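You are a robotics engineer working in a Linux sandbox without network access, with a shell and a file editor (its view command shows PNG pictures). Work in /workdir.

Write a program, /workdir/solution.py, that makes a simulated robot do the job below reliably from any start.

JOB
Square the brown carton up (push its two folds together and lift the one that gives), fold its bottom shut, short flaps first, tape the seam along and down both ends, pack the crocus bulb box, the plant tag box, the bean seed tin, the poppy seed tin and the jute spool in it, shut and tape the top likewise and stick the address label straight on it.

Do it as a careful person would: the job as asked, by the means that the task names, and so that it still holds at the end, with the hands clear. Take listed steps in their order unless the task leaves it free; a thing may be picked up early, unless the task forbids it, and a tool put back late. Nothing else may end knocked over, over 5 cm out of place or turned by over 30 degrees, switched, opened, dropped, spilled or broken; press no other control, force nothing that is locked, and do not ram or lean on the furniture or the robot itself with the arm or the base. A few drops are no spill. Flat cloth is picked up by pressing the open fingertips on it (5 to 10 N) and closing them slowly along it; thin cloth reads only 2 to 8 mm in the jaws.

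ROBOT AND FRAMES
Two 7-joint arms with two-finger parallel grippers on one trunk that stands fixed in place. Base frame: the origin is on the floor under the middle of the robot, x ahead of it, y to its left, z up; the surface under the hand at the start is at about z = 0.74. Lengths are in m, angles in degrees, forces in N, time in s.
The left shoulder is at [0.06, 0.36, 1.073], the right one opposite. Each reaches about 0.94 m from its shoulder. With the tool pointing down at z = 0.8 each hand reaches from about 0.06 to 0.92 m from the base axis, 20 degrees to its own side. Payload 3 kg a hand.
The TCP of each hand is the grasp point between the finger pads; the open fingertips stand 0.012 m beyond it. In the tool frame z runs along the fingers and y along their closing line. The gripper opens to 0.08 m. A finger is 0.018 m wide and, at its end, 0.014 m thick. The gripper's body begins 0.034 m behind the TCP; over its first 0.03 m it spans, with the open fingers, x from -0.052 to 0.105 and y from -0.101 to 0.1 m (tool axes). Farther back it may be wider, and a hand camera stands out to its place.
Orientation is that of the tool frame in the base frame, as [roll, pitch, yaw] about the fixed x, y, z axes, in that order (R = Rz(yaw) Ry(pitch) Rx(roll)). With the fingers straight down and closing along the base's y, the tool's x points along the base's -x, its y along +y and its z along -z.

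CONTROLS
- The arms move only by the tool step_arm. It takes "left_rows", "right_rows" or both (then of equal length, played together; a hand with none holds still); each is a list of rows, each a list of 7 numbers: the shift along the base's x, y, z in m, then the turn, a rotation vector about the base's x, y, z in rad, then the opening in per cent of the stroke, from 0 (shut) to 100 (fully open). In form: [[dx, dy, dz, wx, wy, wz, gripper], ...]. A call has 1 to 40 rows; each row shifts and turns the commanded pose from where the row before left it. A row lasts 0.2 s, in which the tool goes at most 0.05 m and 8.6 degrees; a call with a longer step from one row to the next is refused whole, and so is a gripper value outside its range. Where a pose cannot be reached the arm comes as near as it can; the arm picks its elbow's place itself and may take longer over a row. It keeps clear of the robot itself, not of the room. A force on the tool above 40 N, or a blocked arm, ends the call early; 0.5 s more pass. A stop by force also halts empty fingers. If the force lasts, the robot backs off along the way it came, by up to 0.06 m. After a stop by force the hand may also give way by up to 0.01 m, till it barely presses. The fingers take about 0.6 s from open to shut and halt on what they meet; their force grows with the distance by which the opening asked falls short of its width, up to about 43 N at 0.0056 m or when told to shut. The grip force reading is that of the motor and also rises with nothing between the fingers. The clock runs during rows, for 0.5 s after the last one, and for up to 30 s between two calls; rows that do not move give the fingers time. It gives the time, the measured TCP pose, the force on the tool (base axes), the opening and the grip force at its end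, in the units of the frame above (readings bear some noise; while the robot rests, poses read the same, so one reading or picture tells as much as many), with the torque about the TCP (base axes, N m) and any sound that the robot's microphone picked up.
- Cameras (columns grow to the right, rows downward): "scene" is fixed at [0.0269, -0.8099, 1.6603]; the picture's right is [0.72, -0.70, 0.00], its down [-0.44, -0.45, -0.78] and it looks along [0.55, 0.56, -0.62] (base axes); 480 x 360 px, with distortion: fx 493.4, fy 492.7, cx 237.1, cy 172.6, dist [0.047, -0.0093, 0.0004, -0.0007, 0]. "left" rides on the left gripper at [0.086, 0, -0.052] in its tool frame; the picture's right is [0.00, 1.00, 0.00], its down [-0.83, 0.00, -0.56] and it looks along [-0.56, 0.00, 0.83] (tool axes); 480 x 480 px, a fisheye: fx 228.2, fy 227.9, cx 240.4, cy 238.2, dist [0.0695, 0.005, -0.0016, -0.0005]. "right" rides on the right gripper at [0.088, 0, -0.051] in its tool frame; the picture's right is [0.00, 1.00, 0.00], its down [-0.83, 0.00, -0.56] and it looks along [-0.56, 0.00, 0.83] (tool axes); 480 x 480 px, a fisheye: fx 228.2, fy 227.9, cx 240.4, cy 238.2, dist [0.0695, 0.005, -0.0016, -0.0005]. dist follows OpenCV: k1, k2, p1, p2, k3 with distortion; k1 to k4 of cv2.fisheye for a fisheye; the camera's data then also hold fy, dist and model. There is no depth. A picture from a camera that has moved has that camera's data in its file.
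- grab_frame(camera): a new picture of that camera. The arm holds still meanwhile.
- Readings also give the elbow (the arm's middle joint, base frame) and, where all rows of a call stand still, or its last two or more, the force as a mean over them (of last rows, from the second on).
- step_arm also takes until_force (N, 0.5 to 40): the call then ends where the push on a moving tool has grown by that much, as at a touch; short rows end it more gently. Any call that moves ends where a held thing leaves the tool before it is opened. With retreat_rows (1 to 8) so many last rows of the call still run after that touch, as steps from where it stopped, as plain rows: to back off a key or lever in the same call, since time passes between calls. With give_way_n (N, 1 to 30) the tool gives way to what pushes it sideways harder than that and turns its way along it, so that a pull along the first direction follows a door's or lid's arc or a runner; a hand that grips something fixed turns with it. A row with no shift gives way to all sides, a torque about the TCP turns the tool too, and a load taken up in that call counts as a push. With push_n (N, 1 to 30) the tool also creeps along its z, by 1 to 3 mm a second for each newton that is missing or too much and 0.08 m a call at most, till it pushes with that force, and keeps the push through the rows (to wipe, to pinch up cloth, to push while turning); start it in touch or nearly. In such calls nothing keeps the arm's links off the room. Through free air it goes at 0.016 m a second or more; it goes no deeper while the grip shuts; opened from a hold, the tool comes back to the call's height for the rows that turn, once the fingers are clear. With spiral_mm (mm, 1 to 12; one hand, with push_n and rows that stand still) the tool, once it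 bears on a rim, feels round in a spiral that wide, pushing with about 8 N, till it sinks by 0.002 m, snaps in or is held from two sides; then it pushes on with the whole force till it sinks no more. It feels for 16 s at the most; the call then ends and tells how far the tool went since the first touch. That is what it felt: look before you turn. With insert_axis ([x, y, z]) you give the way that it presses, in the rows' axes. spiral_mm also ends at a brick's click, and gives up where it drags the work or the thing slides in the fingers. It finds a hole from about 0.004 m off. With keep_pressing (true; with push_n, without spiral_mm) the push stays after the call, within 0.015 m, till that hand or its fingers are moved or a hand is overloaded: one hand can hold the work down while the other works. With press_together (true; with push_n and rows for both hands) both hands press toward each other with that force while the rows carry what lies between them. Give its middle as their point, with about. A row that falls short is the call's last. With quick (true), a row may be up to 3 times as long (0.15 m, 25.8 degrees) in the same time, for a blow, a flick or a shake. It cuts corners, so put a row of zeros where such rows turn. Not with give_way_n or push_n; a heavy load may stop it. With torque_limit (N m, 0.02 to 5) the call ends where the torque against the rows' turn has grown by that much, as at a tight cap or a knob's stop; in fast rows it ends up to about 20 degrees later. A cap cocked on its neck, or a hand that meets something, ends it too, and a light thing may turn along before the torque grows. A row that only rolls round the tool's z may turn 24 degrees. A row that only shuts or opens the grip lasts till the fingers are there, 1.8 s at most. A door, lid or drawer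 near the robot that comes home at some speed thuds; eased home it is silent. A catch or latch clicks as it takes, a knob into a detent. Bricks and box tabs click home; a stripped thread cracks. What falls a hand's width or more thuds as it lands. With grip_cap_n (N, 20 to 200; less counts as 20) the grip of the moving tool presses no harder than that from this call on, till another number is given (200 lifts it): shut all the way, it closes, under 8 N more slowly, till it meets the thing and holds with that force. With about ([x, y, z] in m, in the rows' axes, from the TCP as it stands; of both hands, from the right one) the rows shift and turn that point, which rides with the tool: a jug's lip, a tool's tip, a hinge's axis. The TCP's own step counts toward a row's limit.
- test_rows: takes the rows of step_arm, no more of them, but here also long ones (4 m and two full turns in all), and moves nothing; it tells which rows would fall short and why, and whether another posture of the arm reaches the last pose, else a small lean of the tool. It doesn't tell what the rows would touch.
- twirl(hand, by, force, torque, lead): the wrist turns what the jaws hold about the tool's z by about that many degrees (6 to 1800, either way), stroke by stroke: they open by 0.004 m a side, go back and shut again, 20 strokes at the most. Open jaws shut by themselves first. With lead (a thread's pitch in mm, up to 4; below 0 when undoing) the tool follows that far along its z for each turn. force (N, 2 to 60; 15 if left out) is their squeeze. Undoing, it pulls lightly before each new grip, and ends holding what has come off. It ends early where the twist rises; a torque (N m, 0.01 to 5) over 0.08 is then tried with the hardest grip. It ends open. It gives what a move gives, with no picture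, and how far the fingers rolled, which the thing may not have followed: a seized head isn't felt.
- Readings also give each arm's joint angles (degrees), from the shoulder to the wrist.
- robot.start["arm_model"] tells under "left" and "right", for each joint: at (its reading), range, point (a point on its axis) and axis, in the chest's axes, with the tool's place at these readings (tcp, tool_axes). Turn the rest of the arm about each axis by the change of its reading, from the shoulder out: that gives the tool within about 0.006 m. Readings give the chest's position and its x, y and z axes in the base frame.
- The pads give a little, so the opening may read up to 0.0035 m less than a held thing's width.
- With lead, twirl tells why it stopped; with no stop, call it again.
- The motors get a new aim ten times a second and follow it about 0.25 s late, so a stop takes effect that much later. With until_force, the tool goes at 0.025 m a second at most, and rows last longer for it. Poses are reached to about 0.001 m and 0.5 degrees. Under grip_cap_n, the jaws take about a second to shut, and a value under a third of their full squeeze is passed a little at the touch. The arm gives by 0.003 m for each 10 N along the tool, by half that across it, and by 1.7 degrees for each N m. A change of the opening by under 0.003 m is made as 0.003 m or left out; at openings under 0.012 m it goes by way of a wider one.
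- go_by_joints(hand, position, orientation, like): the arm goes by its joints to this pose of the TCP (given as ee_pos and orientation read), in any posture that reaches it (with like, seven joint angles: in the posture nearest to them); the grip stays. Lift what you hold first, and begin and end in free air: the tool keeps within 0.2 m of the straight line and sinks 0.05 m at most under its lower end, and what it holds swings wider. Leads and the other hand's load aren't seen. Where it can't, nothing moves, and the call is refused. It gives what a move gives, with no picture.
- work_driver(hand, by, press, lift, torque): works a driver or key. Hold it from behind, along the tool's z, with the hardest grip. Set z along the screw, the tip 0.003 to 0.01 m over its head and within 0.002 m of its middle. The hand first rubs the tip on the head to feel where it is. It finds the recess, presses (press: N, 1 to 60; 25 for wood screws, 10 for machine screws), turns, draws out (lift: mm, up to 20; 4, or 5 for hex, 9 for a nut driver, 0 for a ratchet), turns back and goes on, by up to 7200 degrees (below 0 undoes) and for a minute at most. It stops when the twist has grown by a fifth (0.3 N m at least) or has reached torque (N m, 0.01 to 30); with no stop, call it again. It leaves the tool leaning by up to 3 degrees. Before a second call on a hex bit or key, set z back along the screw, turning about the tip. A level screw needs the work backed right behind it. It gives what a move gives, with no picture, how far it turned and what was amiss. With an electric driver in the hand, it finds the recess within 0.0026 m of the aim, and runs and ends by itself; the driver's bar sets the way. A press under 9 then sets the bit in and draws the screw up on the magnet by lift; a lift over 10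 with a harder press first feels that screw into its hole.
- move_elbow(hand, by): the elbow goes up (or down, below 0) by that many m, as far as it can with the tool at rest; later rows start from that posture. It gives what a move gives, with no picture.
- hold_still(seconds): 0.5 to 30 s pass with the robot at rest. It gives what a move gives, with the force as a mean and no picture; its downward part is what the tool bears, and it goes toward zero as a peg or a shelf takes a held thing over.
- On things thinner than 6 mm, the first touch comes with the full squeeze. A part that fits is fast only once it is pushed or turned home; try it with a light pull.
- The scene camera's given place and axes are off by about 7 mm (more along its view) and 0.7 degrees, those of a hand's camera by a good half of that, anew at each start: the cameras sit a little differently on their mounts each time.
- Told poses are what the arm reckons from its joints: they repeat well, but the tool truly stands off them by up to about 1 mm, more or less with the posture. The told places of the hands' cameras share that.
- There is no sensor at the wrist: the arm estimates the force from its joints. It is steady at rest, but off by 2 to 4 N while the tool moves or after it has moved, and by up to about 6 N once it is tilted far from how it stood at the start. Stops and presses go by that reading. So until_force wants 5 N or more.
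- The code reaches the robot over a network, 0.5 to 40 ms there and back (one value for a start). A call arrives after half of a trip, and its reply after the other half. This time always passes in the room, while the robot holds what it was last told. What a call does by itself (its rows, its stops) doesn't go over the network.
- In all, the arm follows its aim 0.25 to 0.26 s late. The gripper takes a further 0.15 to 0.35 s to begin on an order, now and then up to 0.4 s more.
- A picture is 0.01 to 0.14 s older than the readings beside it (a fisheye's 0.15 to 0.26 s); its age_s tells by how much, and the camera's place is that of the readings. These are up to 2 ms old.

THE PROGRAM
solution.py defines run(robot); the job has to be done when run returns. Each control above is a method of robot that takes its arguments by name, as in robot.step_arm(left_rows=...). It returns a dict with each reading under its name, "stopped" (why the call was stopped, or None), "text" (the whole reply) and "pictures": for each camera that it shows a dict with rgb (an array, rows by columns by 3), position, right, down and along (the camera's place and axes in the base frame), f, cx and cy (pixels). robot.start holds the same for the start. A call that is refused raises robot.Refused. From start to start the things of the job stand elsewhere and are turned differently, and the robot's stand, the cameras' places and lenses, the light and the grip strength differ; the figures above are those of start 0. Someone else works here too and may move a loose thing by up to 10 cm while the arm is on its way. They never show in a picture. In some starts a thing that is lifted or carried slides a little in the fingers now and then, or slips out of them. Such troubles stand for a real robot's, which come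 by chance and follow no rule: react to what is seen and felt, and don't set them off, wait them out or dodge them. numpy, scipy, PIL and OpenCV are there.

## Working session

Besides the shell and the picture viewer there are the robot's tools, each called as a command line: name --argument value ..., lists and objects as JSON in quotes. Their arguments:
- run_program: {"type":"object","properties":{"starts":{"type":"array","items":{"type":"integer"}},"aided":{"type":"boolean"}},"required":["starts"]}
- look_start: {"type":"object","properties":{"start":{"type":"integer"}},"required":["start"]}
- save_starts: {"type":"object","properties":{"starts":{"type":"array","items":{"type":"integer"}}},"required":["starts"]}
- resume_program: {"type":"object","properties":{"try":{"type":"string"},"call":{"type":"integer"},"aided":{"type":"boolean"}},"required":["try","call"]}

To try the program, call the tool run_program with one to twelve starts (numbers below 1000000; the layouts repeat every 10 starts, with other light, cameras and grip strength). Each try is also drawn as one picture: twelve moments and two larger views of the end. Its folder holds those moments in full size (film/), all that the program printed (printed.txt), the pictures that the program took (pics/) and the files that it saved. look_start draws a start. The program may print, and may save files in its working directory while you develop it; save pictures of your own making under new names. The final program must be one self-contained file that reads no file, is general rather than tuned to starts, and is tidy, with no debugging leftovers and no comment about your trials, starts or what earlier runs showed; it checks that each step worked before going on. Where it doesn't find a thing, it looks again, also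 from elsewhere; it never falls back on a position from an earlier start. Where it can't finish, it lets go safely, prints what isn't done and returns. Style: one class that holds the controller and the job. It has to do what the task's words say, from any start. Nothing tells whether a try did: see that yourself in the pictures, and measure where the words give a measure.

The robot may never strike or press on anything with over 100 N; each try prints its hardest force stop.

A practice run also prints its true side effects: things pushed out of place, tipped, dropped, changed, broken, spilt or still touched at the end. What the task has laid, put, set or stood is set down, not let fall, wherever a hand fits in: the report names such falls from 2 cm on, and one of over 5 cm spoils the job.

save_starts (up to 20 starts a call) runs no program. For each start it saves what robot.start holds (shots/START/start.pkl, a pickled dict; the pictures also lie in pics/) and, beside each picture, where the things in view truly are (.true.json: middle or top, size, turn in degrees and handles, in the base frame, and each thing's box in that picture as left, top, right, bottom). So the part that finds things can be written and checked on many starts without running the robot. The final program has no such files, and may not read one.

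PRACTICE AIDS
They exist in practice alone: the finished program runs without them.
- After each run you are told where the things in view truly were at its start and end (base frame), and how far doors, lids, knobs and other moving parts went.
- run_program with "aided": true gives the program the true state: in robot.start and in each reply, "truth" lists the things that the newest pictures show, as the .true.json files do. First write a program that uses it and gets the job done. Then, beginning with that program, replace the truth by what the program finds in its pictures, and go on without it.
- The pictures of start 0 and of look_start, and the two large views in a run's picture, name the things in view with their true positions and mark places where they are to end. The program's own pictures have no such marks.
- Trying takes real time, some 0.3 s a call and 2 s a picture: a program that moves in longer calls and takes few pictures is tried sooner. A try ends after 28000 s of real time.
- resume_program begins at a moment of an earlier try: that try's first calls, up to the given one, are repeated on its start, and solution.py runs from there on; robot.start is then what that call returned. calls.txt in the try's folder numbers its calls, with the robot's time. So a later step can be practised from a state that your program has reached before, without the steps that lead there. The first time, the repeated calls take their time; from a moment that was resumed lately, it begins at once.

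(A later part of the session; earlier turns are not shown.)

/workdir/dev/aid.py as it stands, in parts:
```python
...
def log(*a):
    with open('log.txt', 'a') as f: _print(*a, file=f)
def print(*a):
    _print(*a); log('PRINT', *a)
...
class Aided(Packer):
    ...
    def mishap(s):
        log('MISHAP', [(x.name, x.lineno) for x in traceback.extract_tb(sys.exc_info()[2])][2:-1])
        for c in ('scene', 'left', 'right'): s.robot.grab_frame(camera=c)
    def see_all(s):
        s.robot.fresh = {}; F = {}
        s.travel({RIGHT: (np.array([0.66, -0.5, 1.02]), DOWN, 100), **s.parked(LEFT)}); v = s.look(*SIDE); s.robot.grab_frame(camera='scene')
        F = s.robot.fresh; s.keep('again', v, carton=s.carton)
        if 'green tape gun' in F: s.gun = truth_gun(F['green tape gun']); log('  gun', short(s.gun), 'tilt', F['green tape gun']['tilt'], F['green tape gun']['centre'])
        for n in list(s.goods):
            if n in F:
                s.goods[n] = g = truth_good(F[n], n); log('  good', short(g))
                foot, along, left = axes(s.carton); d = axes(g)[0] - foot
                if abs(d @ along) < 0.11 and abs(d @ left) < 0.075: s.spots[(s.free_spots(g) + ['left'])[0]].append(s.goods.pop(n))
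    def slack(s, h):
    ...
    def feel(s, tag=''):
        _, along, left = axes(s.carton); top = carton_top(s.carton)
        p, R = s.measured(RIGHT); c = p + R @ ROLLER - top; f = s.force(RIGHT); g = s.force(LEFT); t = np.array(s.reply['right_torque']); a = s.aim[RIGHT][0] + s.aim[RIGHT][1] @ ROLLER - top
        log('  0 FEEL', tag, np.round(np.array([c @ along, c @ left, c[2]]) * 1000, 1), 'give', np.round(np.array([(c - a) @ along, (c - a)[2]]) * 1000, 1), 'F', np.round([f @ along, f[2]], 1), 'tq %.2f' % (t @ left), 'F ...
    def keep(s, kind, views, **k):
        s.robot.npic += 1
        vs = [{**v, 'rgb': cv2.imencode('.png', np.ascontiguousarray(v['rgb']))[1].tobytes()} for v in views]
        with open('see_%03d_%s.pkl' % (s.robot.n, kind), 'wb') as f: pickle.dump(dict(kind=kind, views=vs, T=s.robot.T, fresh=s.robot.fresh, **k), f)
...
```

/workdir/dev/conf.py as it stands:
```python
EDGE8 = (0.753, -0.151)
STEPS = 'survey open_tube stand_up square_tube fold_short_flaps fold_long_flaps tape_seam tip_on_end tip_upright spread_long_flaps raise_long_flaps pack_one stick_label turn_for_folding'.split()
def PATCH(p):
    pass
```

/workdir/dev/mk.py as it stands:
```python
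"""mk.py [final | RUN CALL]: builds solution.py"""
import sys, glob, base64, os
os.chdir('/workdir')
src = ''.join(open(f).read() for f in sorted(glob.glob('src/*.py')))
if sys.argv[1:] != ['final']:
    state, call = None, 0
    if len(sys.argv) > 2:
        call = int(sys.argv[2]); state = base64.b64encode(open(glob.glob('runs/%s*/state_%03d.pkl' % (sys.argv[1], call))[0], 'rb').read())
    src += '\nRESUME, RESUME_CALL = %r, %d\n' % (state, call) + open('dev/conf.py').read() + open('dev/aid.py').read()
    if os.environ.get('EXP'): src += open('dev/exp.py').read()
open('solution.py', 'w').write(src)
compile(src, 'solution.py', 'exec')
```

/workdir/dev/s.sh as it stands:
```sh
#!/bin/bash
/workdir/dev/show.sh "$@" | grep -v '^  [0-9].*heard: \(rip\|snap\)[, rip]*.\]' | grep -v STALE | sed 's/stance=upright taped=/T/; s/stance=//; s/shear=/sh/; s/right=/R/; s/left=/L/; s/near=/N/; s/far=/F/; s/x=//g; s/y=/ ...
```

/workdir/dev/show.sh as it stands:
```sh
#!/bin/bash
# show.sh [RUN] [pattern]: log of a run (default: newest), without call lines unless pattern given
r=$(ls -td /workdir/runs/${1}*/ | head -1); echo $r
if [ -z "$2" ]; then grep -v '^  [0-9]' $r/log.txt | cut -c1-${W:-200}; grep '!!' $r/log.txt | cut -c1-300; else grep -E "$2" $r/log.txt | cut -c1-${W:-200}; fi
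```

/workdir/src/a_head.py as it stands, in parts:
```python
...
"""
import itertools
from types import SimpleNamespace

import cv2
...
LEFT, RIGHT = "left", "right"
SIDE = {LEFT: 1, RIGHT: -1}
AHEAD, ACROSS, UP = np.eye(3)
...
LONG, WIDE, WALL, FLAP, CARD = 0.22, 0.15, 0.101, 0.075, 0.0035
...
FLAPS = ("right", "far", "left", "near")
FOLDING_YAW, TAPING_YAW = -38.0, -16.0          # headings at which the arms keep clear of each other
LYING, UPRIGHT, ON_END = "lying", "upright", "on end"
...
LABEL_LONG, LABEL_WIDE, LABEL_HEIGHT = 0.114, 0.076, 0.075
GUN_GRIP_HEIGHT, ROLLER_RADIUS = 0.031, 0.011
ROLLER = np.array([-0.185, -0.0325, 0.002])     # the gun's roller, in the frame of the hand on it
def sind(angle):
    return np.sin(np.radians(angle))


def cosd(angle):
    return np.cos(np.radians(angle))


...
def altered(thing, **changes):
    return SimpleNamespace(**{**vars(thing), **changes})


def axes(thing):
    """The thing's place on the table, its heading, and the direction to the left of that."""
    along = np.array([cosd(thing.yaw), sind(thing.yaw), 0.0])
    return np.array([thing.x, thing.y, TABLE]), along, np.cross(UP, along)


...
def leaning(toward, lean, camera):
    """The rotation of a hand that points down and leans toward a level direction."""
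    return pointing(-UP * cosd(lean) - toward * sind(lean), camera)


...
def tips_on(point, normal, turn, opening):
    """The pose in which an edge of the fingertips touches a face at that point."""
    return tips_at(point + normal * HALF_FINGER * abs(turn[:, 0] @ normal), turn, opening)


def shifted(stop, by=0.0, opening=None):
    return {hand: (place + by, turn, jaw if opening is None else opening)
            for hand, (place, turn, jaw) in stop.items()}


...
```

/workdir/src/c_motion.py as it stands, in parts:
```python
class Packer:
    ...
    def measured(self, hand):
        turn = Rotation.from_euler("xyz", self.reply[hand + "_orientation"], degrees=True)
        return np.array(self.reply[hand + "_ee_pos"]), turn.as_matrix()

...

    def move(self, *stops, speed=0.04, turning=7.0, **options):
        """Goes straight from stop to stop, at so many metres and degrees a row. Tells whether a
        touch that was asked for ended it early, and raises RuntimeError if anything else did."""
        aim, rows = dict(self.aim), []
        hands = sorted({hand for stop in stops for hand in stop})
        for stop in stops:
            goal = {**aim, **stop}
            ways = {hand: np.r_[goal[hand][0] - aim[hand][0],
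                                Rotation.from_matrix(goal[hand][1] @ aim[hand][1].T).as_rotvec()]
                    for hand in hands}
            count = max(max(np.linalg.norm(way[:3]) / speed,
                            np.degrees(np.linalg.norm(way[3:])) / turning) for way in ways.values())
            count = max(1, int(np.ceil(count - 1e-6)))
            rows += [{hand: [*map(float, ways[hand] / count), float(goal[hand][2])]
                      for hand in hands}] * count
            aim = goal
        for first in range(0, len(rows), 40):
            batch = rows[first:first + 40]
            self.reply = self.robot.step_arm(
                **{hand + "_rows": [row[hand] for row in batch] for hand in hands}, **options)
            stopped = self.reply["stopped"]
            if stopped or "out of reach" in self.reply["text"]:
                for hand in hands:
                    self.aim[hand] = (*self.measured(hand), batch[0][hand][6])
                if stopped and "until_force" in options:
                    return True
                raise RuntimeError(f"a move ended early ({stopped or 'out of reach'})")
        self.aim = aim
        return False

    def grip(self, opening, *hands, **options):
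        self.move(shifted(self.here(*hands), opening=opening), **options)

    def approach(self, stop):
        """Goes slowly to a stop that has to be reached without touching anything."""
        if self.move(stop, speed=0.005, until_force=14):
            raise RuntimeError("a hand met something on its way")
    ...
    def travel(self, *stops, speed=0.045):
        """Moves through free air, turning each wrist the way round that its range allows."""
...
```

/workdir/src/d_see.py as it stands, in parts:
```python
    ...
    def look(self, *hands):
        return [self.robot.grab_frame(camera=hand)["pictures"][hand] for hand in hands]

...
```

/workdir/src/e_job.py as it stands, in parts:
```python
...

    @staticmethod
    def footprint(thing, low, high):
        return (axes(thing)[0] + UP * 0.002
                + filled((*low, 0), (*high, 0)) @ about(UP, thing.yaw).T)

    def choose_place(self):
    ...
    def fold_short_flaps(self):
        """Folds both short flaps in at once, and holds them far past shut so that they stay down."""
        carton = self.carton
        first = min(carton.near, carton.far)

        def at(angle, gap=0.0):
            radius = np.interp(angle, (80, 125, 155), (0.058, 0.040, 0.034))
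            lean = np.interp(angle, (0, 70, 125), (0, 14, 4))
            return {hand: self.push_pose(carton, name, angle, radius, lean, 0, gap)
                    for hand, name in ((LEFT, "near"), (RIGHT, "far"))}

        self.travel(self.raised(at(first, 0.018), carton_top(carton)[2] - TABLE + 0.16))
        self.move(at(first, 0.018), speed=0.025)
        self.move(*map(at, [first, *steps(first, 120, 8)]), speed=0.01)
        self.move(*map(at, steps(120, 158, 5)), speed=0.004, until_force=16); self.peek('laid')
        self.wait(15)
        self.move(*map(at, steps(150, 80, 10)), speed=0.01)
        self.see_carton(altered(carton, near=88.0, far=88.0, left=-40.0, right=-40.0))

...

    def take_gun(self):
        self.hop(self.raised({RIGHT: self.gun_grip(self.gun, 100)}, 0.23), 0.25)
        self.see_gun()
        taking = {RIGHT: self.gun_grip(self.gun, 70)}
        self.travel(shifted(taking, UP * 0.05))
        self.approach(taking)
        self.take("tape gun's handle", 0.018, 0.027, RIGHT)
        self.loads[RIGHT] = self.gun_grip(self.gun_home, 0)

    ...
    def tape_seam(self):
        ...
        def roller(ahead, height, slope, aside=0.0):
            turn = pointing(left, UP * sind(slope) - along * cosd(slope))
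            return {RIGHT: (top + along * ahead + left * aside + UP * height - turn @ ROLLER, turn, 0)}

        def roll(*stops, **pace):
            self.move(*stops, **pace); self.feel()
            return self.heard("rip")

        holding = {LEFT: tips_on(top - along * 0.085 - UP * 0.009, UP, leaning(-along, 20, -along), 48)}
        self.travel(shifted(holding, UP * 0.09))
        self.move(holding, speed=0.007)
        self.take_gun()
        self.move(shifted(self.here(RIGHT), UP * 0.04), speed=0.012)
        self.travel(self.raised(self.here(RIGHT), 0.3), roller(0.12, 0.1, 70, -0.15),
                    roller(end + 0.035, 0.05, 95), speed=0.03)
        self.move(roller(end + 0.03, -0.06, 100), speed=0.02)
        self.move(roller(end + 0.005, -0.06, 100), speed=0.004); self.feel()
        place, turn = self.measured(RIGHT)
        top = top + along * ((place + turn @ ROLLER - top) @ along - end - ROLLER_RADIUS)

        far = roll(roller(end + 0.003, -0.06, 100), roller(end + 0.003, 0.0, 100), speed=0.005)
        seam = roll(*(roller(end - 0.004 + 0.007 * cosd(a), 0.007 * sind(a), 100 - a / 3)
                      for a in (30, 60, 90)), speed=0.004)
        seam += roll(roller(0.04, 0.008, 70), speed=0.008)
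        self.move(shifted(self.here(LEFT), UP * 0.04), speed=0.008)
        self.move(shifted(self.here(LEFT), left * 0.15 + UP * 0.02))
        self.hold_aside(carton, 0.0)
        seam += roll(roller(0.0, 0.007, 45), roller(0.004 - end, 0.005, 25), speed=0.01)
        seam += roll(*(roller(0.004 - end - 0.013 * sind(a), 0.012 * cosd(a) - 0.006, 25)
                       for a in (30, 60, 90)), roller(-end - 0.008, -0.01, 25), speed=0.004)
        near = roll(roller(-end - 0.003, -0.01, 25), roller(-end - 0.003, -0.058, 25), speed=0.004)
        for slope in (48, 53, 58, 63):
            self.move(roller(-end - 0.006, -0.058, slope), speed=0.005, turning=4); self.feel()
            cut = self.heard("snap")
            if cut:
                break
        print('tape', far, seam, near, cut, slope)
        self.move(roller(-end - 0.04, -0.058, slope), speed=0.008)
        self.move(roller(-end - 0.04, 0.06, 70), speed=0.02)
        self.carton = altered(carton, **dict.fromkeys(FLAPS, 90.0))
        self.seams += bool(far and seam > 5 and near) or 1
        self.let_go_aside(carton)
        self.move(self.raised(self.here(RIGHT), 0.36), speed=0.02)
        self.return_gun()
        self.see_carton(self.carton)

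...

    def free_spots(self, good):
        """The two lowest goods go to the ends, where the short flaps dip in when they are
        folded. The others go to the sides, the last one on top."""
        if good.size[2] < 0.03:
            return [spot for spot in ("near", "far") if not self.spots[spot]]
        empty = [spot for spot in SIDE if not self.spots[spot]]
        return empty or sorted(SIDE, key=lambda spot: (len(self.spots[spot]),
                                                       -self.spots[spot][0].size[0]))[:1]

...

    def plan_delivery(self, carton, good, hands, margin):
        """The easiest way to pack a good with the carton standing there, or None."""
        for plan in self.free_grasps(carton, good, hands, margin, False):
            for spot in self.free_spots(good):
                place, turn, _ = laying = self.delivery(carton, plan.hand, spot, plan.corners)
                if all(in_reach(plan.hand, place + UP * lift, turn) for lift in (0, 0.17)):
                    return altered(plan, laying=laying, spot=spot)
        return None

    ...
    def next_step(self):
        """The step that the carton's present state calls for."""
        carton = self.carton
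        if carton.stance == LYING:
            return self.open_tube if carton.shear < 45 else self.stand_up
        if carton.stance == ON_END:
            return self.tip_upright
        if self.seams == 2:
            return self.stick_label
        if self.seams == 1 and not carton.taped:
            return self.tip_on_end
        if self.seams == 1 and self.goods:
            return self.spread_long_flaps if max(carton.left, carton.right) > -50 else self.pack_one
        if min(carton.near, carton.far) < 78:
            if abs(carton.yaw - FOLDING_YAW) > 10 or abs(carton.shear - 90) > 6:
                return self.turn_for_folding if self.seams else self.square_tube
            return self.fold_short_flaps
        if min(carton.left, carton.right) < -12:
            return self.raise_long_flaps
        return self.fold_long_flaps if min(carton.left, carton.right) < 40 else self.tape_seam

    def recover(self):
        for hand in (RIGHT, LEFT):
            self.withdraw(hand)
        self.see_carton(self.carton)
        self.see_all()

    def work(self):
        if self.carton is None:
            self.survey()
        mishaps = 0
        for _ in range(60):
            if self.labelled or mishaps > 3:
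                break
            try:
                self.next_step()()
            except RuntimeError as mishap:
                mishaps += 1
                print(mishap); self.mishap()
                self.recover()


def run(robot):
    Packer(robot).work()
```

```bash
cd /workdir && ls runs | tail -8; dev/s.sh 069_start1 | tail -50
```

```text
063_start6
064_start6
065_start6
066_start6
067_start6
068_start6
069_start0
069_start1
SEE 0.6410 -0.1401 -15.6 sh92.3 TTrue R37.1 F88.8 L37.8 N92.6 res 0.0013  off 0.0 0.0 0.0
STEP fold_long_flaps call 451
SEE 0.6410 -0.1401 -15.6 sh92.3 TTrue R37.1 F88.8 L37.8 N92.6 res 0.0013  off 0.0 0.0 0.0
STEP fold_long_flaps call 460
SEE 0.6410 -0.1401 -15.6 sh92.3 TTrue R37.1 F88.8 L37.8 N92.6 res 0.0013  off 0.0 0.0 0.0
STEP fold_long_flaps call 469
SEE 0.6410 -0.1401 -15.6 sh92.3 TTrue R37.1 F88.8 L37.8 N92.6 res 0.0013  off 0.0 0.0 0.0
STEP fold_long_flaps call 478
SEE 0.6410 -0.1401 -15.6 sh92.3 TTrue R37.1 F88.8 L37.8 N92.6 res 0.0013  off 0.0 0.0 0.0
STEP fold_long_flaps call 487
SEE 0.6409 -0.1400 -15.6 sh92.3 TTrue R37.1 F88.8 L37.8 N92.6 res 0.0013  off -0.1 0.1 0.0
STEP fold_long_flaps call 496
SEE 0.6409 -0.1400 -15.6 sh92.3 TTrue R37.1 F88.8 L37.8 N92.6 res 0.0013  off 0.0 0.0 0.0
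STEP fold_long_flaps call 505
SEE 0.6410 -0.1396 -15.8 sh92.3 TTrue R37.1 F88.8 L37.8 N92.6 res 0.0013  off 0.1 0.4 -0.3
STEP fold_long_flaps call 514
SEE 0.6409 -0.1395 -15.9 sh92.3 TTrue R37.1 F88.8 L37.8 N92.6 res 0.0013  off -0.1 0.1 -0.0
STEP fold_long_flaps call 523
SEE 0.6406 -0.1395 -15.8 sh92.3 TTrue R37.1 F88.8 L37.8 N92.6 res 0.0013  off -0.3 0.0 0.0
STEP fold_long_flaps call 532
SEE 0.6405 -0.1395 -15.9 sh92.3 TTrue R37.1 F88.8 L37.8 N92.6 res 0.0013  off -0.1 -0.0 -0.1
STEP fold_long_flaps call 541
SEE 0.6405 -0.1395 -15.9 sh92.3 TTrue R37.1 F88.8 L37.8 N92.6 res 0.0013  off 0.0 0.0 0.0
STEP fold_long_flaps call 550
SEE 0.6405 -0.1395 -15.9 sh92.3 TTrue R37.1 F88.8 L37.8 N92.6 res 0.0013  off 0.0 0.0 0.0
STEP fold_long_flaps call 559
SEE 0.6403 -0.1395 -15.9 sh92.4 TTrue R37.1 F88.8 L37.8 N92.6 res 0.0013  off -0.2 0.0 -0.0
STEP fold_long_flaps call 568
SEE 0.6404 -0.1395 -15.9 sh92.4 TTrue R37.1 F88.8 L37.8 N92.5 res 0.0013  off 0.1 0.0 0.1
STEP fold_long_flaps call 577
SEE 0.6404 -0.1393 -16.1 sh92.4 TTrue R37.1 F88.8 L37.8 N92.5 res 0.0013  off 0.0 0.1 -0.3
STEP fold_long_flaps call 586
SEE 0.6404 -0.1391 -16.2 sh92.4 TTrue R37.1 F88.8 L37.8 N92.5 res 0.0013  off 0.0 0.2 -0.1
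STEP fold_long_flaps call 595
SEE 0.6405 -0.1391 -16.1 sh92.4 TTrue R37.1 F88.8 L37.8 N92.5 res 0.0013  off 0.1 0.0 0.1
STEP fold_long_flaps call 604
SEE 0.6406 -0.1391 -16.2 sh92.4 TTrue R37.1 F88.8 L37.8 N92.5 res 0.0013  off 0.1 -0.0 -0.1
STEP fold_long_flaps call 613
SEE 0.6404 -0.1391 -16.2 sh92.4 TTrue R37.1 F88.8 L37.8 N92.5 res 0.0013  off -0.2 -0.0 -0.0
STEP fold_long_flaps call 622
SEE 0.6404 -0.1390 -16.2 sh92.4 TTrue R37.1 F88.8 L37.8 N92.5 res 0.0013  off 0.0 0.1 -0.0
STEP fold_long_flaps call 631
SEE 0.6405 -0.1390 -16.1 sh92.4 TTrue R37.1 F88.8 L37.8 N92.5 res 0.0013  off 0.1 0.0 0.1
STEP fold_long_flaps call 640
SEE 0.6406 -0.1390 -16.2 sh92.4 TTrue R37.1 F88.8 L37.8 N92.5 res 0.0013  off 0.1 -0.0 -0.1
STEP fold_long_flaps call 649
SEE 0.6406 -0.1390 -16.2 sh92.4 TTrue R37.1 F88.8 L37.8 N92.5 res 0.0013  off 0.0 0.0 0.0
END 658
  265 fold_short_flaps:650 t611 l [598,-97,872] F[0,1,3] w0.0 j[22,38,20,101,-24,32,18] | r [687,-176,865] F[2,-4,4] w0.0 j[-14,42,34,96,-15,56,-119] !! ['left hand out o
  286 fold_short_flaps:651 t638 l [587,-86,837] F[3,-1,4] w0.0 j[21,42,22,98,-23,39,17] | r [707,-187,828] F[-1,2,3] w0.0 j[-18,49,38,94,-32,52,-111] !! ["stopped in row 
```

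```bash
cd /workdir && W=200 dev/show.sh 069_start0 FEEL; W=200 dev/show.sh 069_start1 FEEL; ls runs/069_start1 | head -50; ls runs/069_start1/pics | wc -l
```

```text
/workdir/runs/069_start0/
  0 FEEL  [126.4   0.5 -61.4] give [ 7.9 -1.4] F [ 8.7 -3.5] tq -0.91 FL [-1.  14.4] []
  0 FEEL  [124.2   0.9   0.4] give [5.8 0.4] F [ 7.  -1.1] tq -0.70 FL [-0.1 14.4] ['heard: rip, rip']
  0 FEEL  [115.8   2.2  10. ] give [4.4 3. ] F [8.3 2.2] tq -0.71 FL [ 0.4 14.7] []
  0 FEEL  [44.3  2.2 11.4] give [2.4 3.4] F [4.2 6.1] tq -0.38 FL [ 0.6 14.7] ['heard: rip']
  0 FEEL  [-104.4    1.7   11.7] give [3.2 6.7] F [5.3 5.4] tq -1.01 FL [-3.1 19.1] ['heard: rip, rip, rip, rip, rip']
  0 FEEL  [-119.6    4.7    0.9] give [-0.  10.9] F [-11.1  15.6] tq -1.25 FL [ 2.  18.1] []
  0 FEEL  [-113.8    2.1  -57.8] give [0.8 0.2] F [ 3.8 -2.8] tq 0.29 FL [ 4.4 17.4] []
  0 FEEL  [-116.4    2.2  -58.6] give [ 1.2 -0.6] F [ 3.9 -4.2] tq 0.14 FL [ 3.7 18. ] []
  0 FEEL  [-116.2    3.1  -58.9] give [ 1.4 -0.9] F [ 3.5 -3.5] tq 0.11 FL [ 3.6 18.4] []
  0 FEEL  [-120.     3.4  -58.5] give [-2.4 -0.5] F [-1.1 -0.1] tq 0.46 FL [ 4.3 17.9] ['heard: snap']
/workdir/runs/069_start1/
  0 FEEL  [126.2  -0.8 -60. ] give [ 7.7 -0. ] F [ 6.1 -6.7] tq -0.98 FL [ 0.1 14.9] []
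  0 FEEL  [124.7  -1.4  -0.6] give [ 6.5 -0.6] F [ 5.5 -5.2] tq -0.85 FL [-0.2 15.1] ['heard: rip, rip']
  0 FEEL  [116.1  -1.2  10.5] give [4.9 3.5] F [ 5.6 -2.8] tq -0.79 FL [ 0.2 14.8] ['heard: rip']
  0 FEEL  [44.1  0.4 13.3] give [2.5 5.3] F [3.3 2.9] tq -0.48 FL [ 1.9 13.9] ['heard: rip']
  0 FEEL  [-105.3   -1.4   10.7] give [2.5 5.7] F [2.7 2.1] tq -1.01 FL [-2.4 16.6] ['heard: rip, rip, rip, rip']
  0 FEEL  [-123.5   -1.7  -13.3] give [-3.7 -3.3] F [-1.7 -5.7] tq 0.54 FL [-0.4 16.9] ['heard: rip']
  0 FEEL  [-120.7   -1.4  -62.9] give [-5.9 -4.9] F [-5.  -5.1] tq 0.66 FL [ 1.3 16.7] ['heard: rip']
  0 FEEL  [-120.2   -1.   -59.2] give [-2.4 -1.2] F [-1.7 -7. ] tq 0.33 FL [ 1.3 16.5] ['heard: snap']
calls.txt
film
film.png
log.txt
pics
printed.txt
see_006_all.pkl
see_014_carton.pkl
see_024_carton.pkl
see_034_carton.pkl
see_054_carton.pkl
see_066_carton.pkl
see_080_carton.pkl
see_089_carton.pkl
see_094_gun.pkl
see_126_carton.pkl
see_139_carton.pkl
see_151_carton.pkl
see_158_carton.pkl
see_160_good.pkl
see_172_carton.pkl
see_174_good.pkl
see_186_carton.pkl
see_188_good.pkl
see_200_carton.pkl
see_202_good.pkl
see_214_carton.pkl
see_224_carton.pkl
see_226_good.pkl
see_238_carton.pkl
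see_240_good.pkl
see_252_carton.pkl
see_262_carton.pkl
see_278_carton.pkl
see_282_again.pkl
see_292_carton.pkl
see_302_carton.pkl
see_316_carton.pkl
see_325_carton.pkl
see_334_carton.pkl
see_343_carton.pkl
see_352_carton.pkl
see_361_carton.pkl
see_370_carton.pkl
see_379_carton.pkl
see_388_carton.pkl
see_397_carton.pkl
see_406_carton.pkl
see_415_carton.pkl
see_424_carton.pkl
288
```

```bash
cd /workdir && dev/s.sh 069_start1 | head -75; W=330 dev/show.sh 069_start1 '^  (26[3-9]|28[3-9]|29[0-9]|30[0-9]) ' | head -40
```

```text
/workdir/runs/069_start1/
STEP survey call 0
SURVEY 0.6564 -0.2131 -92.8 sh2.0 lying taped=False R0.0 F0.0 L0.0 N0.0 edge 0.515 
  gun 0.6938 -0.5035 5.0 
  label 0.9400 -0.2800 0.0
STEP open_tube call 6
SEE 0.6456 -0.1700 -85.6 sh2.0 lying taped=False R0.1 F0.0 L0.0 N0.0 res 0.0007  off 0.6 -0.0 -0.6
SEE 0.6513 -0.2455 -85.3 sh57.3 lying taped=False R0.1 F-0.0 L0.1 N0.0 res 0.0009  off 0.3 -6.7 0.3
STEP stand_up call 24
SEE 0.6370 -0.1638 -82.8 sh56.2 TFalse R0.1 F-0.0 L-1.4 N0.0 res 0.0015  off -3.0 -3.8 2.5
STEP square_tube call 34
SEE 0.6391 -0.1400 -38.0 sh89.2 TFalse R-34.1 F-0.0 L-34.2 N0.0 res 0.0020  off -0.9 -0.0 -0.0
STEP fold_short_flaps call 54
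   laid [[4.2, -1.5, 5.7], [-8.7, 3.7, 13.6]]
SEE 0.6380 -0.1389 -37.6 sh88.6 TFalse R-34.1 F87.8 L-34.1 N93.4 res 0.0019  off -1.1 1.1 0.4
STEP raise_long_flaps call 66
SEE 0.6401 -0.1400 -16.1 sh88.0 TFalse R-1.6 F87.7 L-1.9 N93.3 res 0.0015  off 0.1 -0.0 -0.1
STEP fold_long_flaps call 80
SEE 0.6403 -0.1395 -16.0 sh87.8 TFalse R53.1 F88.7 L53.1 N93.3 res 0.0015  off 0.1 0.5 0.1
STEP tape_seam call 89
SEE gun 0.6938 -0.5035 5.0 was 0.6938 -0.5035 5.0
PRINT tape 2 7 1 1 48
SEE 0.6414 -0.1393 -15.6 sh87.8 TFalse R90.3 F90.3 L90.3 N93.3 res 0.0012  off 1.1 0.2 0.4
STEP tip_on_end call 126
SEE 0.6456 -0.1435 -16.4 sh92.2 on end taped=True R1.0 F0.0 L1.2 N0.7 res 0.0063  off 0.1 -3.5 -0.4
STEP tip_upright call 139
SEE 0.6409 -0.1394 -17.1 sh92.2 TTrue R1.3 F0.0 L1.3 N0.7 res 0.0008  off 0.9 0.6 -1.1
STEP spread_long_flaps call 151
SEE 0.6393 -0.1401 -17.3 sh92.2 TTrue R-66.2 F0.0 L-65.2 N0.7 res 0.0011  off -1.6 -0.7 -0.1
STEP pack_one call 158
SEE crocus bulb box 0.5690 0.1770 48.0 was 0.5690 0.1770 48.0
PRINT croc left left 0
SEE 0.6392 -0.1410 -17.3 sh92.2 TTrue R-66.1 F0.0 L-65.1 N0.7 res 0.0007  off -0.1 -0.9 0.0
STEP pack_one call 172
SEE plant tag box 0.6950 0.2470 155.0 was 0.6950 0.2470 155.0
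PRINT plan left near 0
SEE 0.6392 -0.1409 -17.3 sh92.2 TTrue R-66.2 F0.0 L-65.1 N0.7 res 0.0007  off 0.0 0.0 0.0
STEP pack_one call 186
SEE bean seed tin 0.5700 0.3000 150.0 was 0.5700 0.3000 150.0
PRINT bean left right 0
SEE 0.6413 -0.1329 -17.3 sh92.2 TTrue R-65.1 F0.0 L-65.0 N0.7 res 0.0013  off 2.1 8.1 -0.0
STEP pack_one call 200
SEE jute spool 0.8610 0.1750 18.0 was 0.8610 0.1750 18.0
PRINT jute left left 1
SEE 0.6413 -0.1329 -17.3 sh92.2 TTrue R-65.1 F0.0 L-65.0 N0.7 res 0.0013  off 0.0 0.0 0.0
STEP pack_one call 214
SEE 0.6392 -0.2930 -17.8 sh92.2 TTrue R-65.1 F0.7 L-64.9 N1.2 res 0.0008  off -0.8 -3.0 -1.8
STEP pack_one call 224
SEE poppy seed tin 0.8800 -0.0350 147.0 was 0.8800 -0.0350 147.0
PRINT popp right None 5
SEE 0.6353 -0.2981 -17.8 sh92.2 TTrue R-65.1 F0.7 L-65.2 N1.2 res 0.0008  off -3.9 -5.1 0.0
STEP pack_one call 238
SEE poppy seed tin 0.7450 0.0700 146.0 was 0.7450 0.0700 147.0
PRINT popp right far 1
SEE 0.6353 -0.2981 -17.8 sh92.2 TTrue R-66.2 F0.7 L-65.2 N1.2 res 0.0014  off 0.0 0.0 -0.0
STEP turn_for_folding call 252
SEE 0.6429 -0.1370 -40.0 sh92.2 TTrue R-66.1 F1.1 L-65.1 N1.3 res 0.0011  off 2.9 3.0 -2.0
STEP fold_short_flaps call 262
PRINT a move ended early (out of reach)
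MISHAP [('fold_short_flaps', 650)]
SEE 0.6457 -0.1364 -39.8 sh92.2 TTrue R-66.0 F40.9 L-65.0 N40.4 res 0.0010  off 2.8 0.6 0.2
  gun 0.6958 -0.5045 5.0 tilt 0 [0.735, -0.483, 0.769]
STEP fold_short_flaps call 282
   laid [[2.9, -1.1, 4.2], [-0.7, 1.7, 2.7]]
SEE 0.6431 -0.1346 -39.7 sh92.2 TTrue R-66.0 F85.7 L-65.0 N72.7 res 0.0012  off -2.6 1.8 0.1
STEP fold_short_flaps call 292
   laid [[8.5, -3.9, 3.6], [-8.6, 5.7, 8.8]]
SEE 0.6444 -0.1357 -39.2 sh92.2 TTrue R-66.0 F88.8 L-65.0 N92.8 res 0.0010  off 1.3 -1.1 0.5
STEP raise_long_flaps call 302
SEE 0.6404 -0.1403 -15.7 sh92.2 TTrue R-11.8 F88.7 L-11.9 N92.7 res 0.0008  off 0.4 -0.3 0.3
STEP fold_long_flaps call 316
SEE 0.6404 -0.1402 -15.6 sh92.2 TTrue R36.9 F88.8 L37.6 N92.7 res 0.0013  off 0.0 0.1 0.1
STEP fold_long_flaps call 325
SEE 0.6404 -0.1402 -15.6 sh92.2 TTrue R37.1 F88.8 L37.8 N92.7 res 0.0013  off -0.0 -0.0 -0.0
STEP fold_long_flaps call 334
/workdir/runs/069_start1/
  263 fold_short_flaps:648 t606 l [536,-48,1005] F[2,0,0] w0.0 j[17,19,26,106,-10,57,10] | r [750,-226,1005] F[0,0,-1] w0.0 j[1,32,13,84,-7,65,-127] 
  264 fold_short_flaps:649 t608 l [536,-48,910] F[0,2,1] w0.0 j[19,27,24,110,-14,47,12] | r [750,-225,910] F[0,-1,1] w0.0 j[1,38,12,89,-9,55,-126] 
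  265 fold_short_flaps:650 t611 l [598,-97,872] F[0,1,3] w0.0 j[22,38,20,101,-24,32,18] | r [687,-176,865] F[2,-4,4] w0.0 j[-14,42,34,96,-15,56,-119] !! ['left hand out of reach, approached as far as the arm can: row 12 (row 12: the arm would meet the other arm; short by 0.008 m and 1.0 degrees)']
  269 withdraw:407 t613 r [687,-175,866] F[1,-2,3] w24.2 j[-14,42,34,96,-15,56,-119] 
  283 fold_short_flaps:648 t632 l [573,-74,1004] F[3,0,0] w0.0 j[14,24,29,102,-15,50,12] | r [718,-197,1004] F[0,-2,-2] w0.0 j[-18,35,39,86,-16,71,-120] 
  284 fold_short_flaps:649 t633 l [573,-75,912] F[0,1,2] w0.0 j[17,31,25,105,-20,40,16] | r [719,-197,912] F[1,-2,0] w0.0 j[-16,41,36,90,-19,61,-119] 
  285 fold_short_flaps:650 t636 l [594,-90,842] F[3,-3,3] w0.0 j[21,43,22,96,-23,40,17] | r [699,-181,837] F[-3,1,3] w0.0 j[-19,47,39,96,-30,52,-111] 
  286 fold_short_flaps:651 t638 l [587,-86,837] F[3,-1,4] w0.0 j[21,42,22,98,-23,39,17] | r [707,-187,828] F[-1,2,3] w0.0 j[-18,49,38,94,-32,52,-111] !! ["stopped in row 8 (left hand): the force on the tool changed by as much as was asked; the commanded pose now lies on the row's line, as far along as the tool got"]
  287 fold_short_flaps:652 t654  
  288 fold_short_flaps:653 t656 l [602,-98,860] F[0,0,0] w0.0 j[21,41,21,98,-24,34,17] | r [690,-178,864] F[2,-1,0] w0.0 j[-22,46,43,95,-24,58,-114] 
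  289 see_carton:435 t658 l [602,-98,939] F[2,0,0] w0.0 j[19,33,24,98,-20,41,14] | r [690,-177,942] F[0,-1,-1] w0.0 j[-24,40,46,93,-20,66,-115] 
  290 see_carton:438 t660 l [645,-17,1030] F[1,1,0] w80.0 j[6,33,34,84,-19,69,-47] | r [646,-258,1031] F[2,0,-1] w79.6 j[-29,13,41,112,-10,59,-73] 
  293 fold_short_flaps:648 t663 l [594,-91,1004] F[1,-1,-1] w0.0 j[17,26,26,100,-17,44,13] | r [693,-178,1004] F[1,-1,0] w0.0 j[-24,37,49,88,-16,74,-117] 
  294 fold_short_flaps:649 t664 l [594,-91,888] F[1,0,0] w0.0 j[19,36,23,102,-24,33,18] | r [693,-177,887] F[0,0,0] w0.0 j[-22,45,44,93,-21,62,-116] 
  295 fold_short_flaps:650 t666 l [589,-87,837] F[4,-2,3] w0.0 j[21,43,22,97,-23,40,16] | r [699,-182,836] F[-1,-1,-1] w0.0 j[-17,46,38,96,-30,51,-111] 
  296 fold_short_flaps:651 t668 l [576,-78,827] F[8,-4,4] w0.0 j[20,42,22,100,-23,38,17] | r [710,-189,827] F[-9,6,9] w0.0 j[-17,48,36,94,-30,51,-112] 
  297 fold_short_flaps:652 t684  
  298 fold_short_flaps:653 t686 l [600,-96,863] F[1,1,0] w0.0 j[21,40,21,99,-25,33,18] | r [687,-174,863] F[2,-2,-2] w0.0 j[-20,46,42,95,-23,58,-115] 
  299 see_carton:435 t687 l [600,-96,941] F[1,0,0] w0.0 j[18,32,25,99,-20,40,15] | r [688,-173,942] F[-1,-1,-1] w0.0 j[-24,40,47,94,-20,65,-115] 
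  300 see_carton:438 t690 l [643,-14,1031] F[0,1,-1] w80.0 j[6,32,35,85,-19,69,-47] | r [644,-256,1031] F[1,0,-1] w80.0 j[-29,13,42,112,-10,59,-73] 
  303 guide:598 t695 l [691,52,887] F[3,1,1] w35.9 j[-8,69,38,58,22,89,-28] | r [599,-324,887] F[0,-1,0] w35.9 j[-86,76,65,143,-37,-5,-152] 
  304 approach:325 t697 l [665,20,869] F[4,1,1] w35.9 j[-8,67,39,67,23,82,-30] | r [624,-292,870] F[-1,-1,-2] w35.9 j[-77,76,63,138,-36,-10,-150] 
  305 take:330 t699 l [665,20,869] F[4,1,4] w3.1 j[-8,67,39,67,24,82,-30] | r [624,-292,870] F[-1,-2,-2] w3.1 j[-77,76,62,138,-36,-10,-150] 
  306 guide:605 t703 l [624,-31,906] F[-2,1,5] w3.1 j[25,35,14,94,-21,52,10] | r [666,-240,906] F[-1,-2,1] w3.1 j[-21,33,38,104,-29,60,-110] 
  307 guide:608 t713  
  308 guide:605 t714 l [629,-24,906] F[0,3,6] w3.1 j[19,36,18,94,-13,52,2] | r [660,-247,907] F[1,0,0] w3.1 j[-27,29,41,113,-25,47,-114] 
  309 guide:605 t716 l [582,-43,907] F[0,1,-2] w3.1 j[24,31,15,102,-10,49,28] | r [699,-236,910] F[-2,-2,-2] w3.1 j[-26,36,42,102,-30,53,-135] 
```

View /workdir/runs/069_start1/film.png

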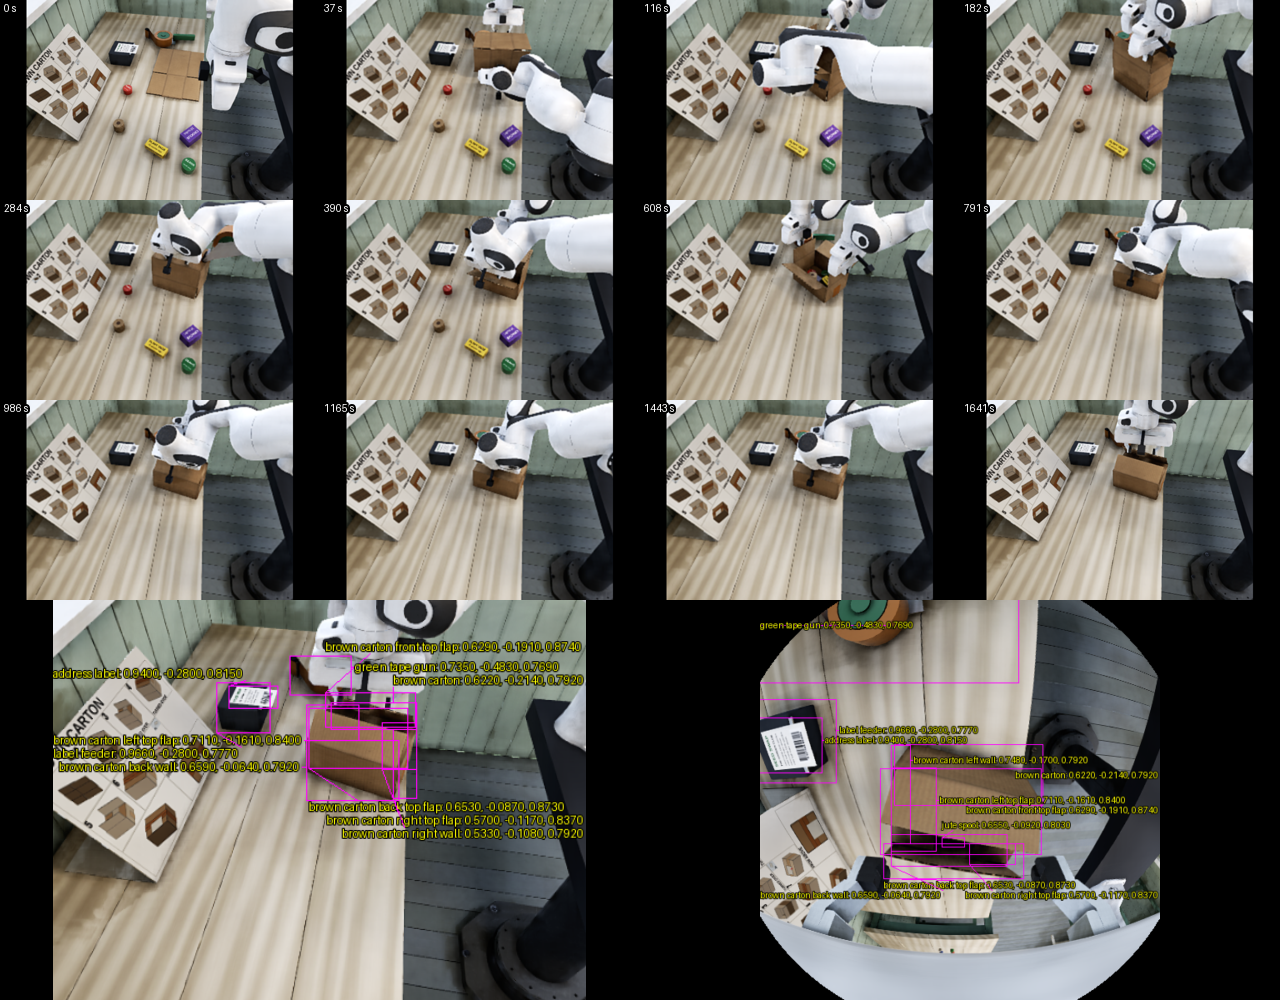

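```bash
cd /workdir && python3 - <<'EOF'
import re
def sub(path, old, new):
    s=open(path).read(); assert s.count(old)==1, (path, old, s.count(old)); open(path,'w').write(s.replace(old,new))
A,C,E='src/a_head.py','src/c_motion.py','src/e_job.py'
sub(A,'import itertools\n','import itertools\nimport re\n')
s=open(C).read()
i=s.index('    def move(self'); j=s.index('    def grip(self')
s=s[:i]+'''    def move(self, *stops, speed=0.04, turning=7.0, **options):
        """Goes straight from stop to stop, at so many metres and degrees a row. Tells whether a
        touch that was asked for ended it early, and raises RuntimeError if anything else did."""
        aim, rows, places = dict(self.aim), [], []
        hands = sorted({hand for stop in stops for hand in stop})
        for index, stop in enumerate(stops):
            goal = {**aim, **stop}
            ways = {hand: np.r_[goal[hand][0] - aim[hand][0],
                                Rotation.from_matrix(goal[hand][1] @ aim[hand][1].T).as_rotvec()]
                    for hand in hands}
            count = max(max(np.linalg.norm(way[:3]) / speed,
                            np.degrees(np.linalg.norm(way[3:])) / turning) for way in ways.values())
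            count = max(1, int(np.ceil(count - 1e-6)))
            rows += [{hand: [*map(float, ways[hand] / count), float(goal[hand][2])]
                      for hand in hands}] * count
            places += [index] * count
            aim = goal
        for first in range(0, len(rows), 40):
            batch = rows[first:first + 40]
            self.reply = self.robot.step_arm(
                **{hand + "_rows": [row[hand] for row in batch] for hand in hands}, **options)
            stopped = self.reply["stopped"]
            if stopped or "out of reach" in self.reply["text"]:
                for hand in hands:
                    self.aim[hand] = (*self.measured(hand), batch[0][hand][6])
                if stopped and "until_force" in options:
                    return True
                short = re.search(r"row (\\d+):.*?short by ([\\d.]+) m and ([\\d.]+)", self.reply["text"])
                if stopped or not short or float(short[2]) > 0.012 or float(short[3]) > 6:
                    raise RuntimeError(f"a move ended early ({stopped or 'out of reach'})")
                rest = stops[places[first + int(short[1]) - 1] + 1:]
                return bool(rest) and self.move(*rest, speed=speed, turning=turning, **options)
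        self.aim = aim
        return False

'''+s[j:]
open(C,'w').write(s)
sub(A,'FOLDING_YAW, TAPING_YAW = -38.0, -16.0 ','FOLDING_YAW, TAPING_YAW = -39.0, -16.0 ')
sub(A,'GUN_GRIP_HEIGHT, ROLLER_RADIUS = 0.031, 0.011','GUN_GRIP_HEIGHT, ROLLER_RADIUS = 0.031, 0.011')
sub(E,'np.interp(angle, (80, 125, 155), (0.058, 0.040, 0.034))','np.interp(angle, (50, 125, 155), (0.058, 0.040, 0.034))')
sub(E,'speed=0.004, until_force=16); self.peek','speed=0.004, until_force=24); self.peek')
# taping
sub(E,'''        holding = {LEFT: tips_on(top - along * 0.085 - UP * 0.009, UP, leaning(-along, 20, -along), 48)}
        self.travel(shifted(holding, UP * 0.09))
''','''        def give():
            return (self.roller_at(*self.measured(RIGHT)) - self.roller_at(*self.aim[RIGHT][:2])) @ along

        opening = np.interp(min(carton.left, carton.right), (37, 53), (100, 55))
        holding = {LEFT: tips_on(top - along * 0.085 - UP * 0.009, UP, leaning(-along, 20, -along), opening)}
        self.travel(shifted(holding, UP * 0.09))
''')
sub(E,'''        place, turn = self.measured(RIGHT)
        top = top + along * ((place + turn @ ROLLER - top) @ along - end - ROLLER_RADIUS)
''','''        top = top + along * ((self.roller_at(*self.measured(RIGHT)) - top) @ along - end - ROLLER_RADIUS)
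''')
sub(E,'''        seam += roll(*(roller(0.004 - end - 0.013 * sind(a), 0.012 * cosd(a) - 0.006, 25)
                       for a in (30, 60, 90)), roller(-end - 0.008, -0.01, 25), speed=0.004)
        near = roll(roller(-end - 0.003, -0.01, 25), roller(-end - 0.003, -0.058, 25), speed=0.004)
        for slope in (48, 53, 58, 63):
            self.move(roller(-end - 0.006, -0.058, slope), speed=0.005, turning=4); self.feel()
''','''        seam += roll(roller(-end - 0.007, 0.004, 25), roller(-end - 0.016, -0.002, 25),
                     roller(-end - 0.016, -0.008, 25), speed=0.004)
        wall = -end - 0.011
        for _ in range(8):
            seam += roll(roller(wall, -0.008, 25), speed=0.004)
            if give() < -0.004:
                break
            wall += np.clip(0.0055 + give(), 0.0015, 0.0035)
        near = roll(roller(wall, -0.058, 25), speed=0.004)
        for slope in (48, 53, 58, 63):
            self.move(roller(wall - 0.003, -0.058, slope), speed=0.005, turning=4); self.feel()
''')
sub(E,'''    def take_gun(self):''','''    @staticmethod
    def roller_at(place, turn):
        return place + turn @ ROLLER

    def take_gun(self):''')
# packing
s=open(E).read()
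i=s.index('    def free_spots(self'); j=s.index('    def plan_delivery(self')
s=s[:i]+'''    def free_spots(self, good, hand):
        """The tins, being low, go to the ends, where the short flaps dip in when they are folded.
        The boxes are stacked on one side, and the spool goes to the other."""
        if good.name.endswith("tin"):
            return [spot for spot in ("near", "far") if not self.spots[spot]]
        stacks = [spot for spot in SIDE if self.spots[spot]
                  and good.axis is None and self.spots[spot][0].axis is None]
        return stacks or sorted((spot for spot in SIDE if not self.spots[spot]), key=hand.__ne__)

    def delivery(self, carton, hand, spot, corners):
        """The lowest pose in which a hand can hold a good over its spot in the carton."""
        foot, along, left = axes(carton)
        out = {"near": -along, "far": along, "left": left, "right": -left}[spot]
        under = 2 * CARD + sum(good.size[2] for good in self.spots[spot])
        if spot in ("near", "far"):
            turn, room, farthest, lowest = leaning(-out, 10, -out), LONG / 2, 0.059, 0.072
        elif spot == hand:
            turn, room, farthest, lowest = leaning(-out, 14, out), WIDE / 2, 0.036, 0.059
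        else:
            turn, room, farthest, lowest = leaning(-out, 3, -out), WIDE / 2, 0.042, 0.068
        points = corners @ turn.T
        return (foot + out * min(farthest, room - 0.008 - max(points @ out))
                + UP * max(lowest, under + 0.002 - min(points[:, 2])), turn, 0)

'''+s[j:]
s=s.replace('for spot in self.free_spots(good):','for spot in self.free_spots(good, plan.hand):')
s=s.replace('if min(carton.left, carton.right) < -12:','if min(carton.left, carton.right) < -20:').replace('min(carton.left, carton.right) < 40 else','min(carton.left, carton.right) < 28 else')
i=s.index('        mishaps = 0\n'); j=s.index('\n\ndef run(robot)')
s=s[:i]+'''        done = []
        while not self.labelled:
            step = self.next_step()
            done.append((step.__name__, self.seams, len(self.goods)))
            if done.count(done[-1]) > 4:
                break
            try:
                step()
            except RuntimeError as mishap:
                print(mishap); self.mishap()
                self.recover()
'''+s[j:]
open(E,'w').write(s)
sub('dev/aid.py',"(s.free_spots(g) + ['left'])[0]","(s.free_spots(g, LEFT) + ['left'])[0]")
EOF
python3 dev/plan.py && python3 dev/mk.py
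```

```text
0 (0.64,-0.14) croc:l>left plan:l>left bean:l>near jute:l>right popp:l(5)~(0.75,0.15) popp:l>far 0s
1 (0.64,-0.14) croc:l>left plan:l>left bean:l>near jute:l>right [y-0.29] popp:r(5)~(0.75,0.07) popp:r>far 2s
2 (0.64,-0.14) croc:r>right plan:l>right bean:l>near popp:l>far [y0.00] jute:r(3)~(0.62,-0.37) jute:r>left 2s
3 (0.64,-0.14) croc:l>left plan:l>left bean:l>near popp:l>far [y-0.05] jute:r(5)~(0.62,-0.37) jute:r>right 1s
4 (0.64,-0.14) plan:l>left bean:l>near popp:l>far [y-0.19] croc:l(4)~(0.71,0.11) croc:r>left [y0.06] jute:r(11)~(0.67,-0.41) jute:r>right 9s
5 (0.64,-0.16) croc:l>left bean:l>near jute:l>right popp:l(-0)~(0.67,0.15) popp:r>far [y-0.26] plan:r(15)~(0.67,0.11) plan:r>left 4s
6 (0.64,-0.14) plan:l>left bean:l>near popp:l>far [y-0.05] jute:r(4)~(0.62,-0.37) jute:r>right [y-0.24] croc:r(12)~(0.75,0.15) [y-0.14] croc:l>left 4s
7 (0.64,-0.14) croc:l>left plan:l>left bean:l>near popp:l>far [y-0.10] jute:r(6)~(0.62,-0.37) jute:r>right 1s
8 (0.66,-0.12) croc:l>left plan:l>left popp:l>near bean:l(5)~(0.75,0.15) bean:l>far [y-0.17] jute:r>right 2s
9 (0.64,-0.14) plan:l>left bean:l>near popp:l>far jute:l>right croc:l(4)~(0.75,0.23) croc:l>left 0s
```

```bash
cd /workdir && python3 - <<'EOF'
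def sub(path, old, new):
    s=open(path).read(); assert s.count(old)==1, (path, old, s.count(old)); open(path,'w').write(s.replace(old,new))
sub('dev/aid.py',"    def keep(s, kind","""    def gunpeek(s):
        s.robot.fresh = {}; v = s.look('scene', RIGHT, LEFT); e = s.robot.fresh.get('green tape gun'); p, R = s.measured(RIGHT)
        s.keep('held', v, pose=(p, R), carton=s.carton)
        if e: log('  GUN in hand', np.round((np.array([e['centre'], e['handles'][0]]) - p) @ R * 1000, 1).tolist())
    def keep(s, kind""")
sub('src/e_job.py',"        self.move(roller(end + 0.03, -0.06, 100), speed=0.02)\n","        self.gunpeek()\n        self.move(roller(end + 0.03, -0.06, 100), speed=0.02)\n")
sub('src/e_job.py',"        self.carton = altered(carton, **dict.fromkeys(FLAPS, 90.0))\n","        self.gunpeek()\n        self.carton = altered(carton, **dict.fromkeys(FLAPS, 90.0))\n")
EOF
python3 dev/mk.py
```

```text
(no output)
```

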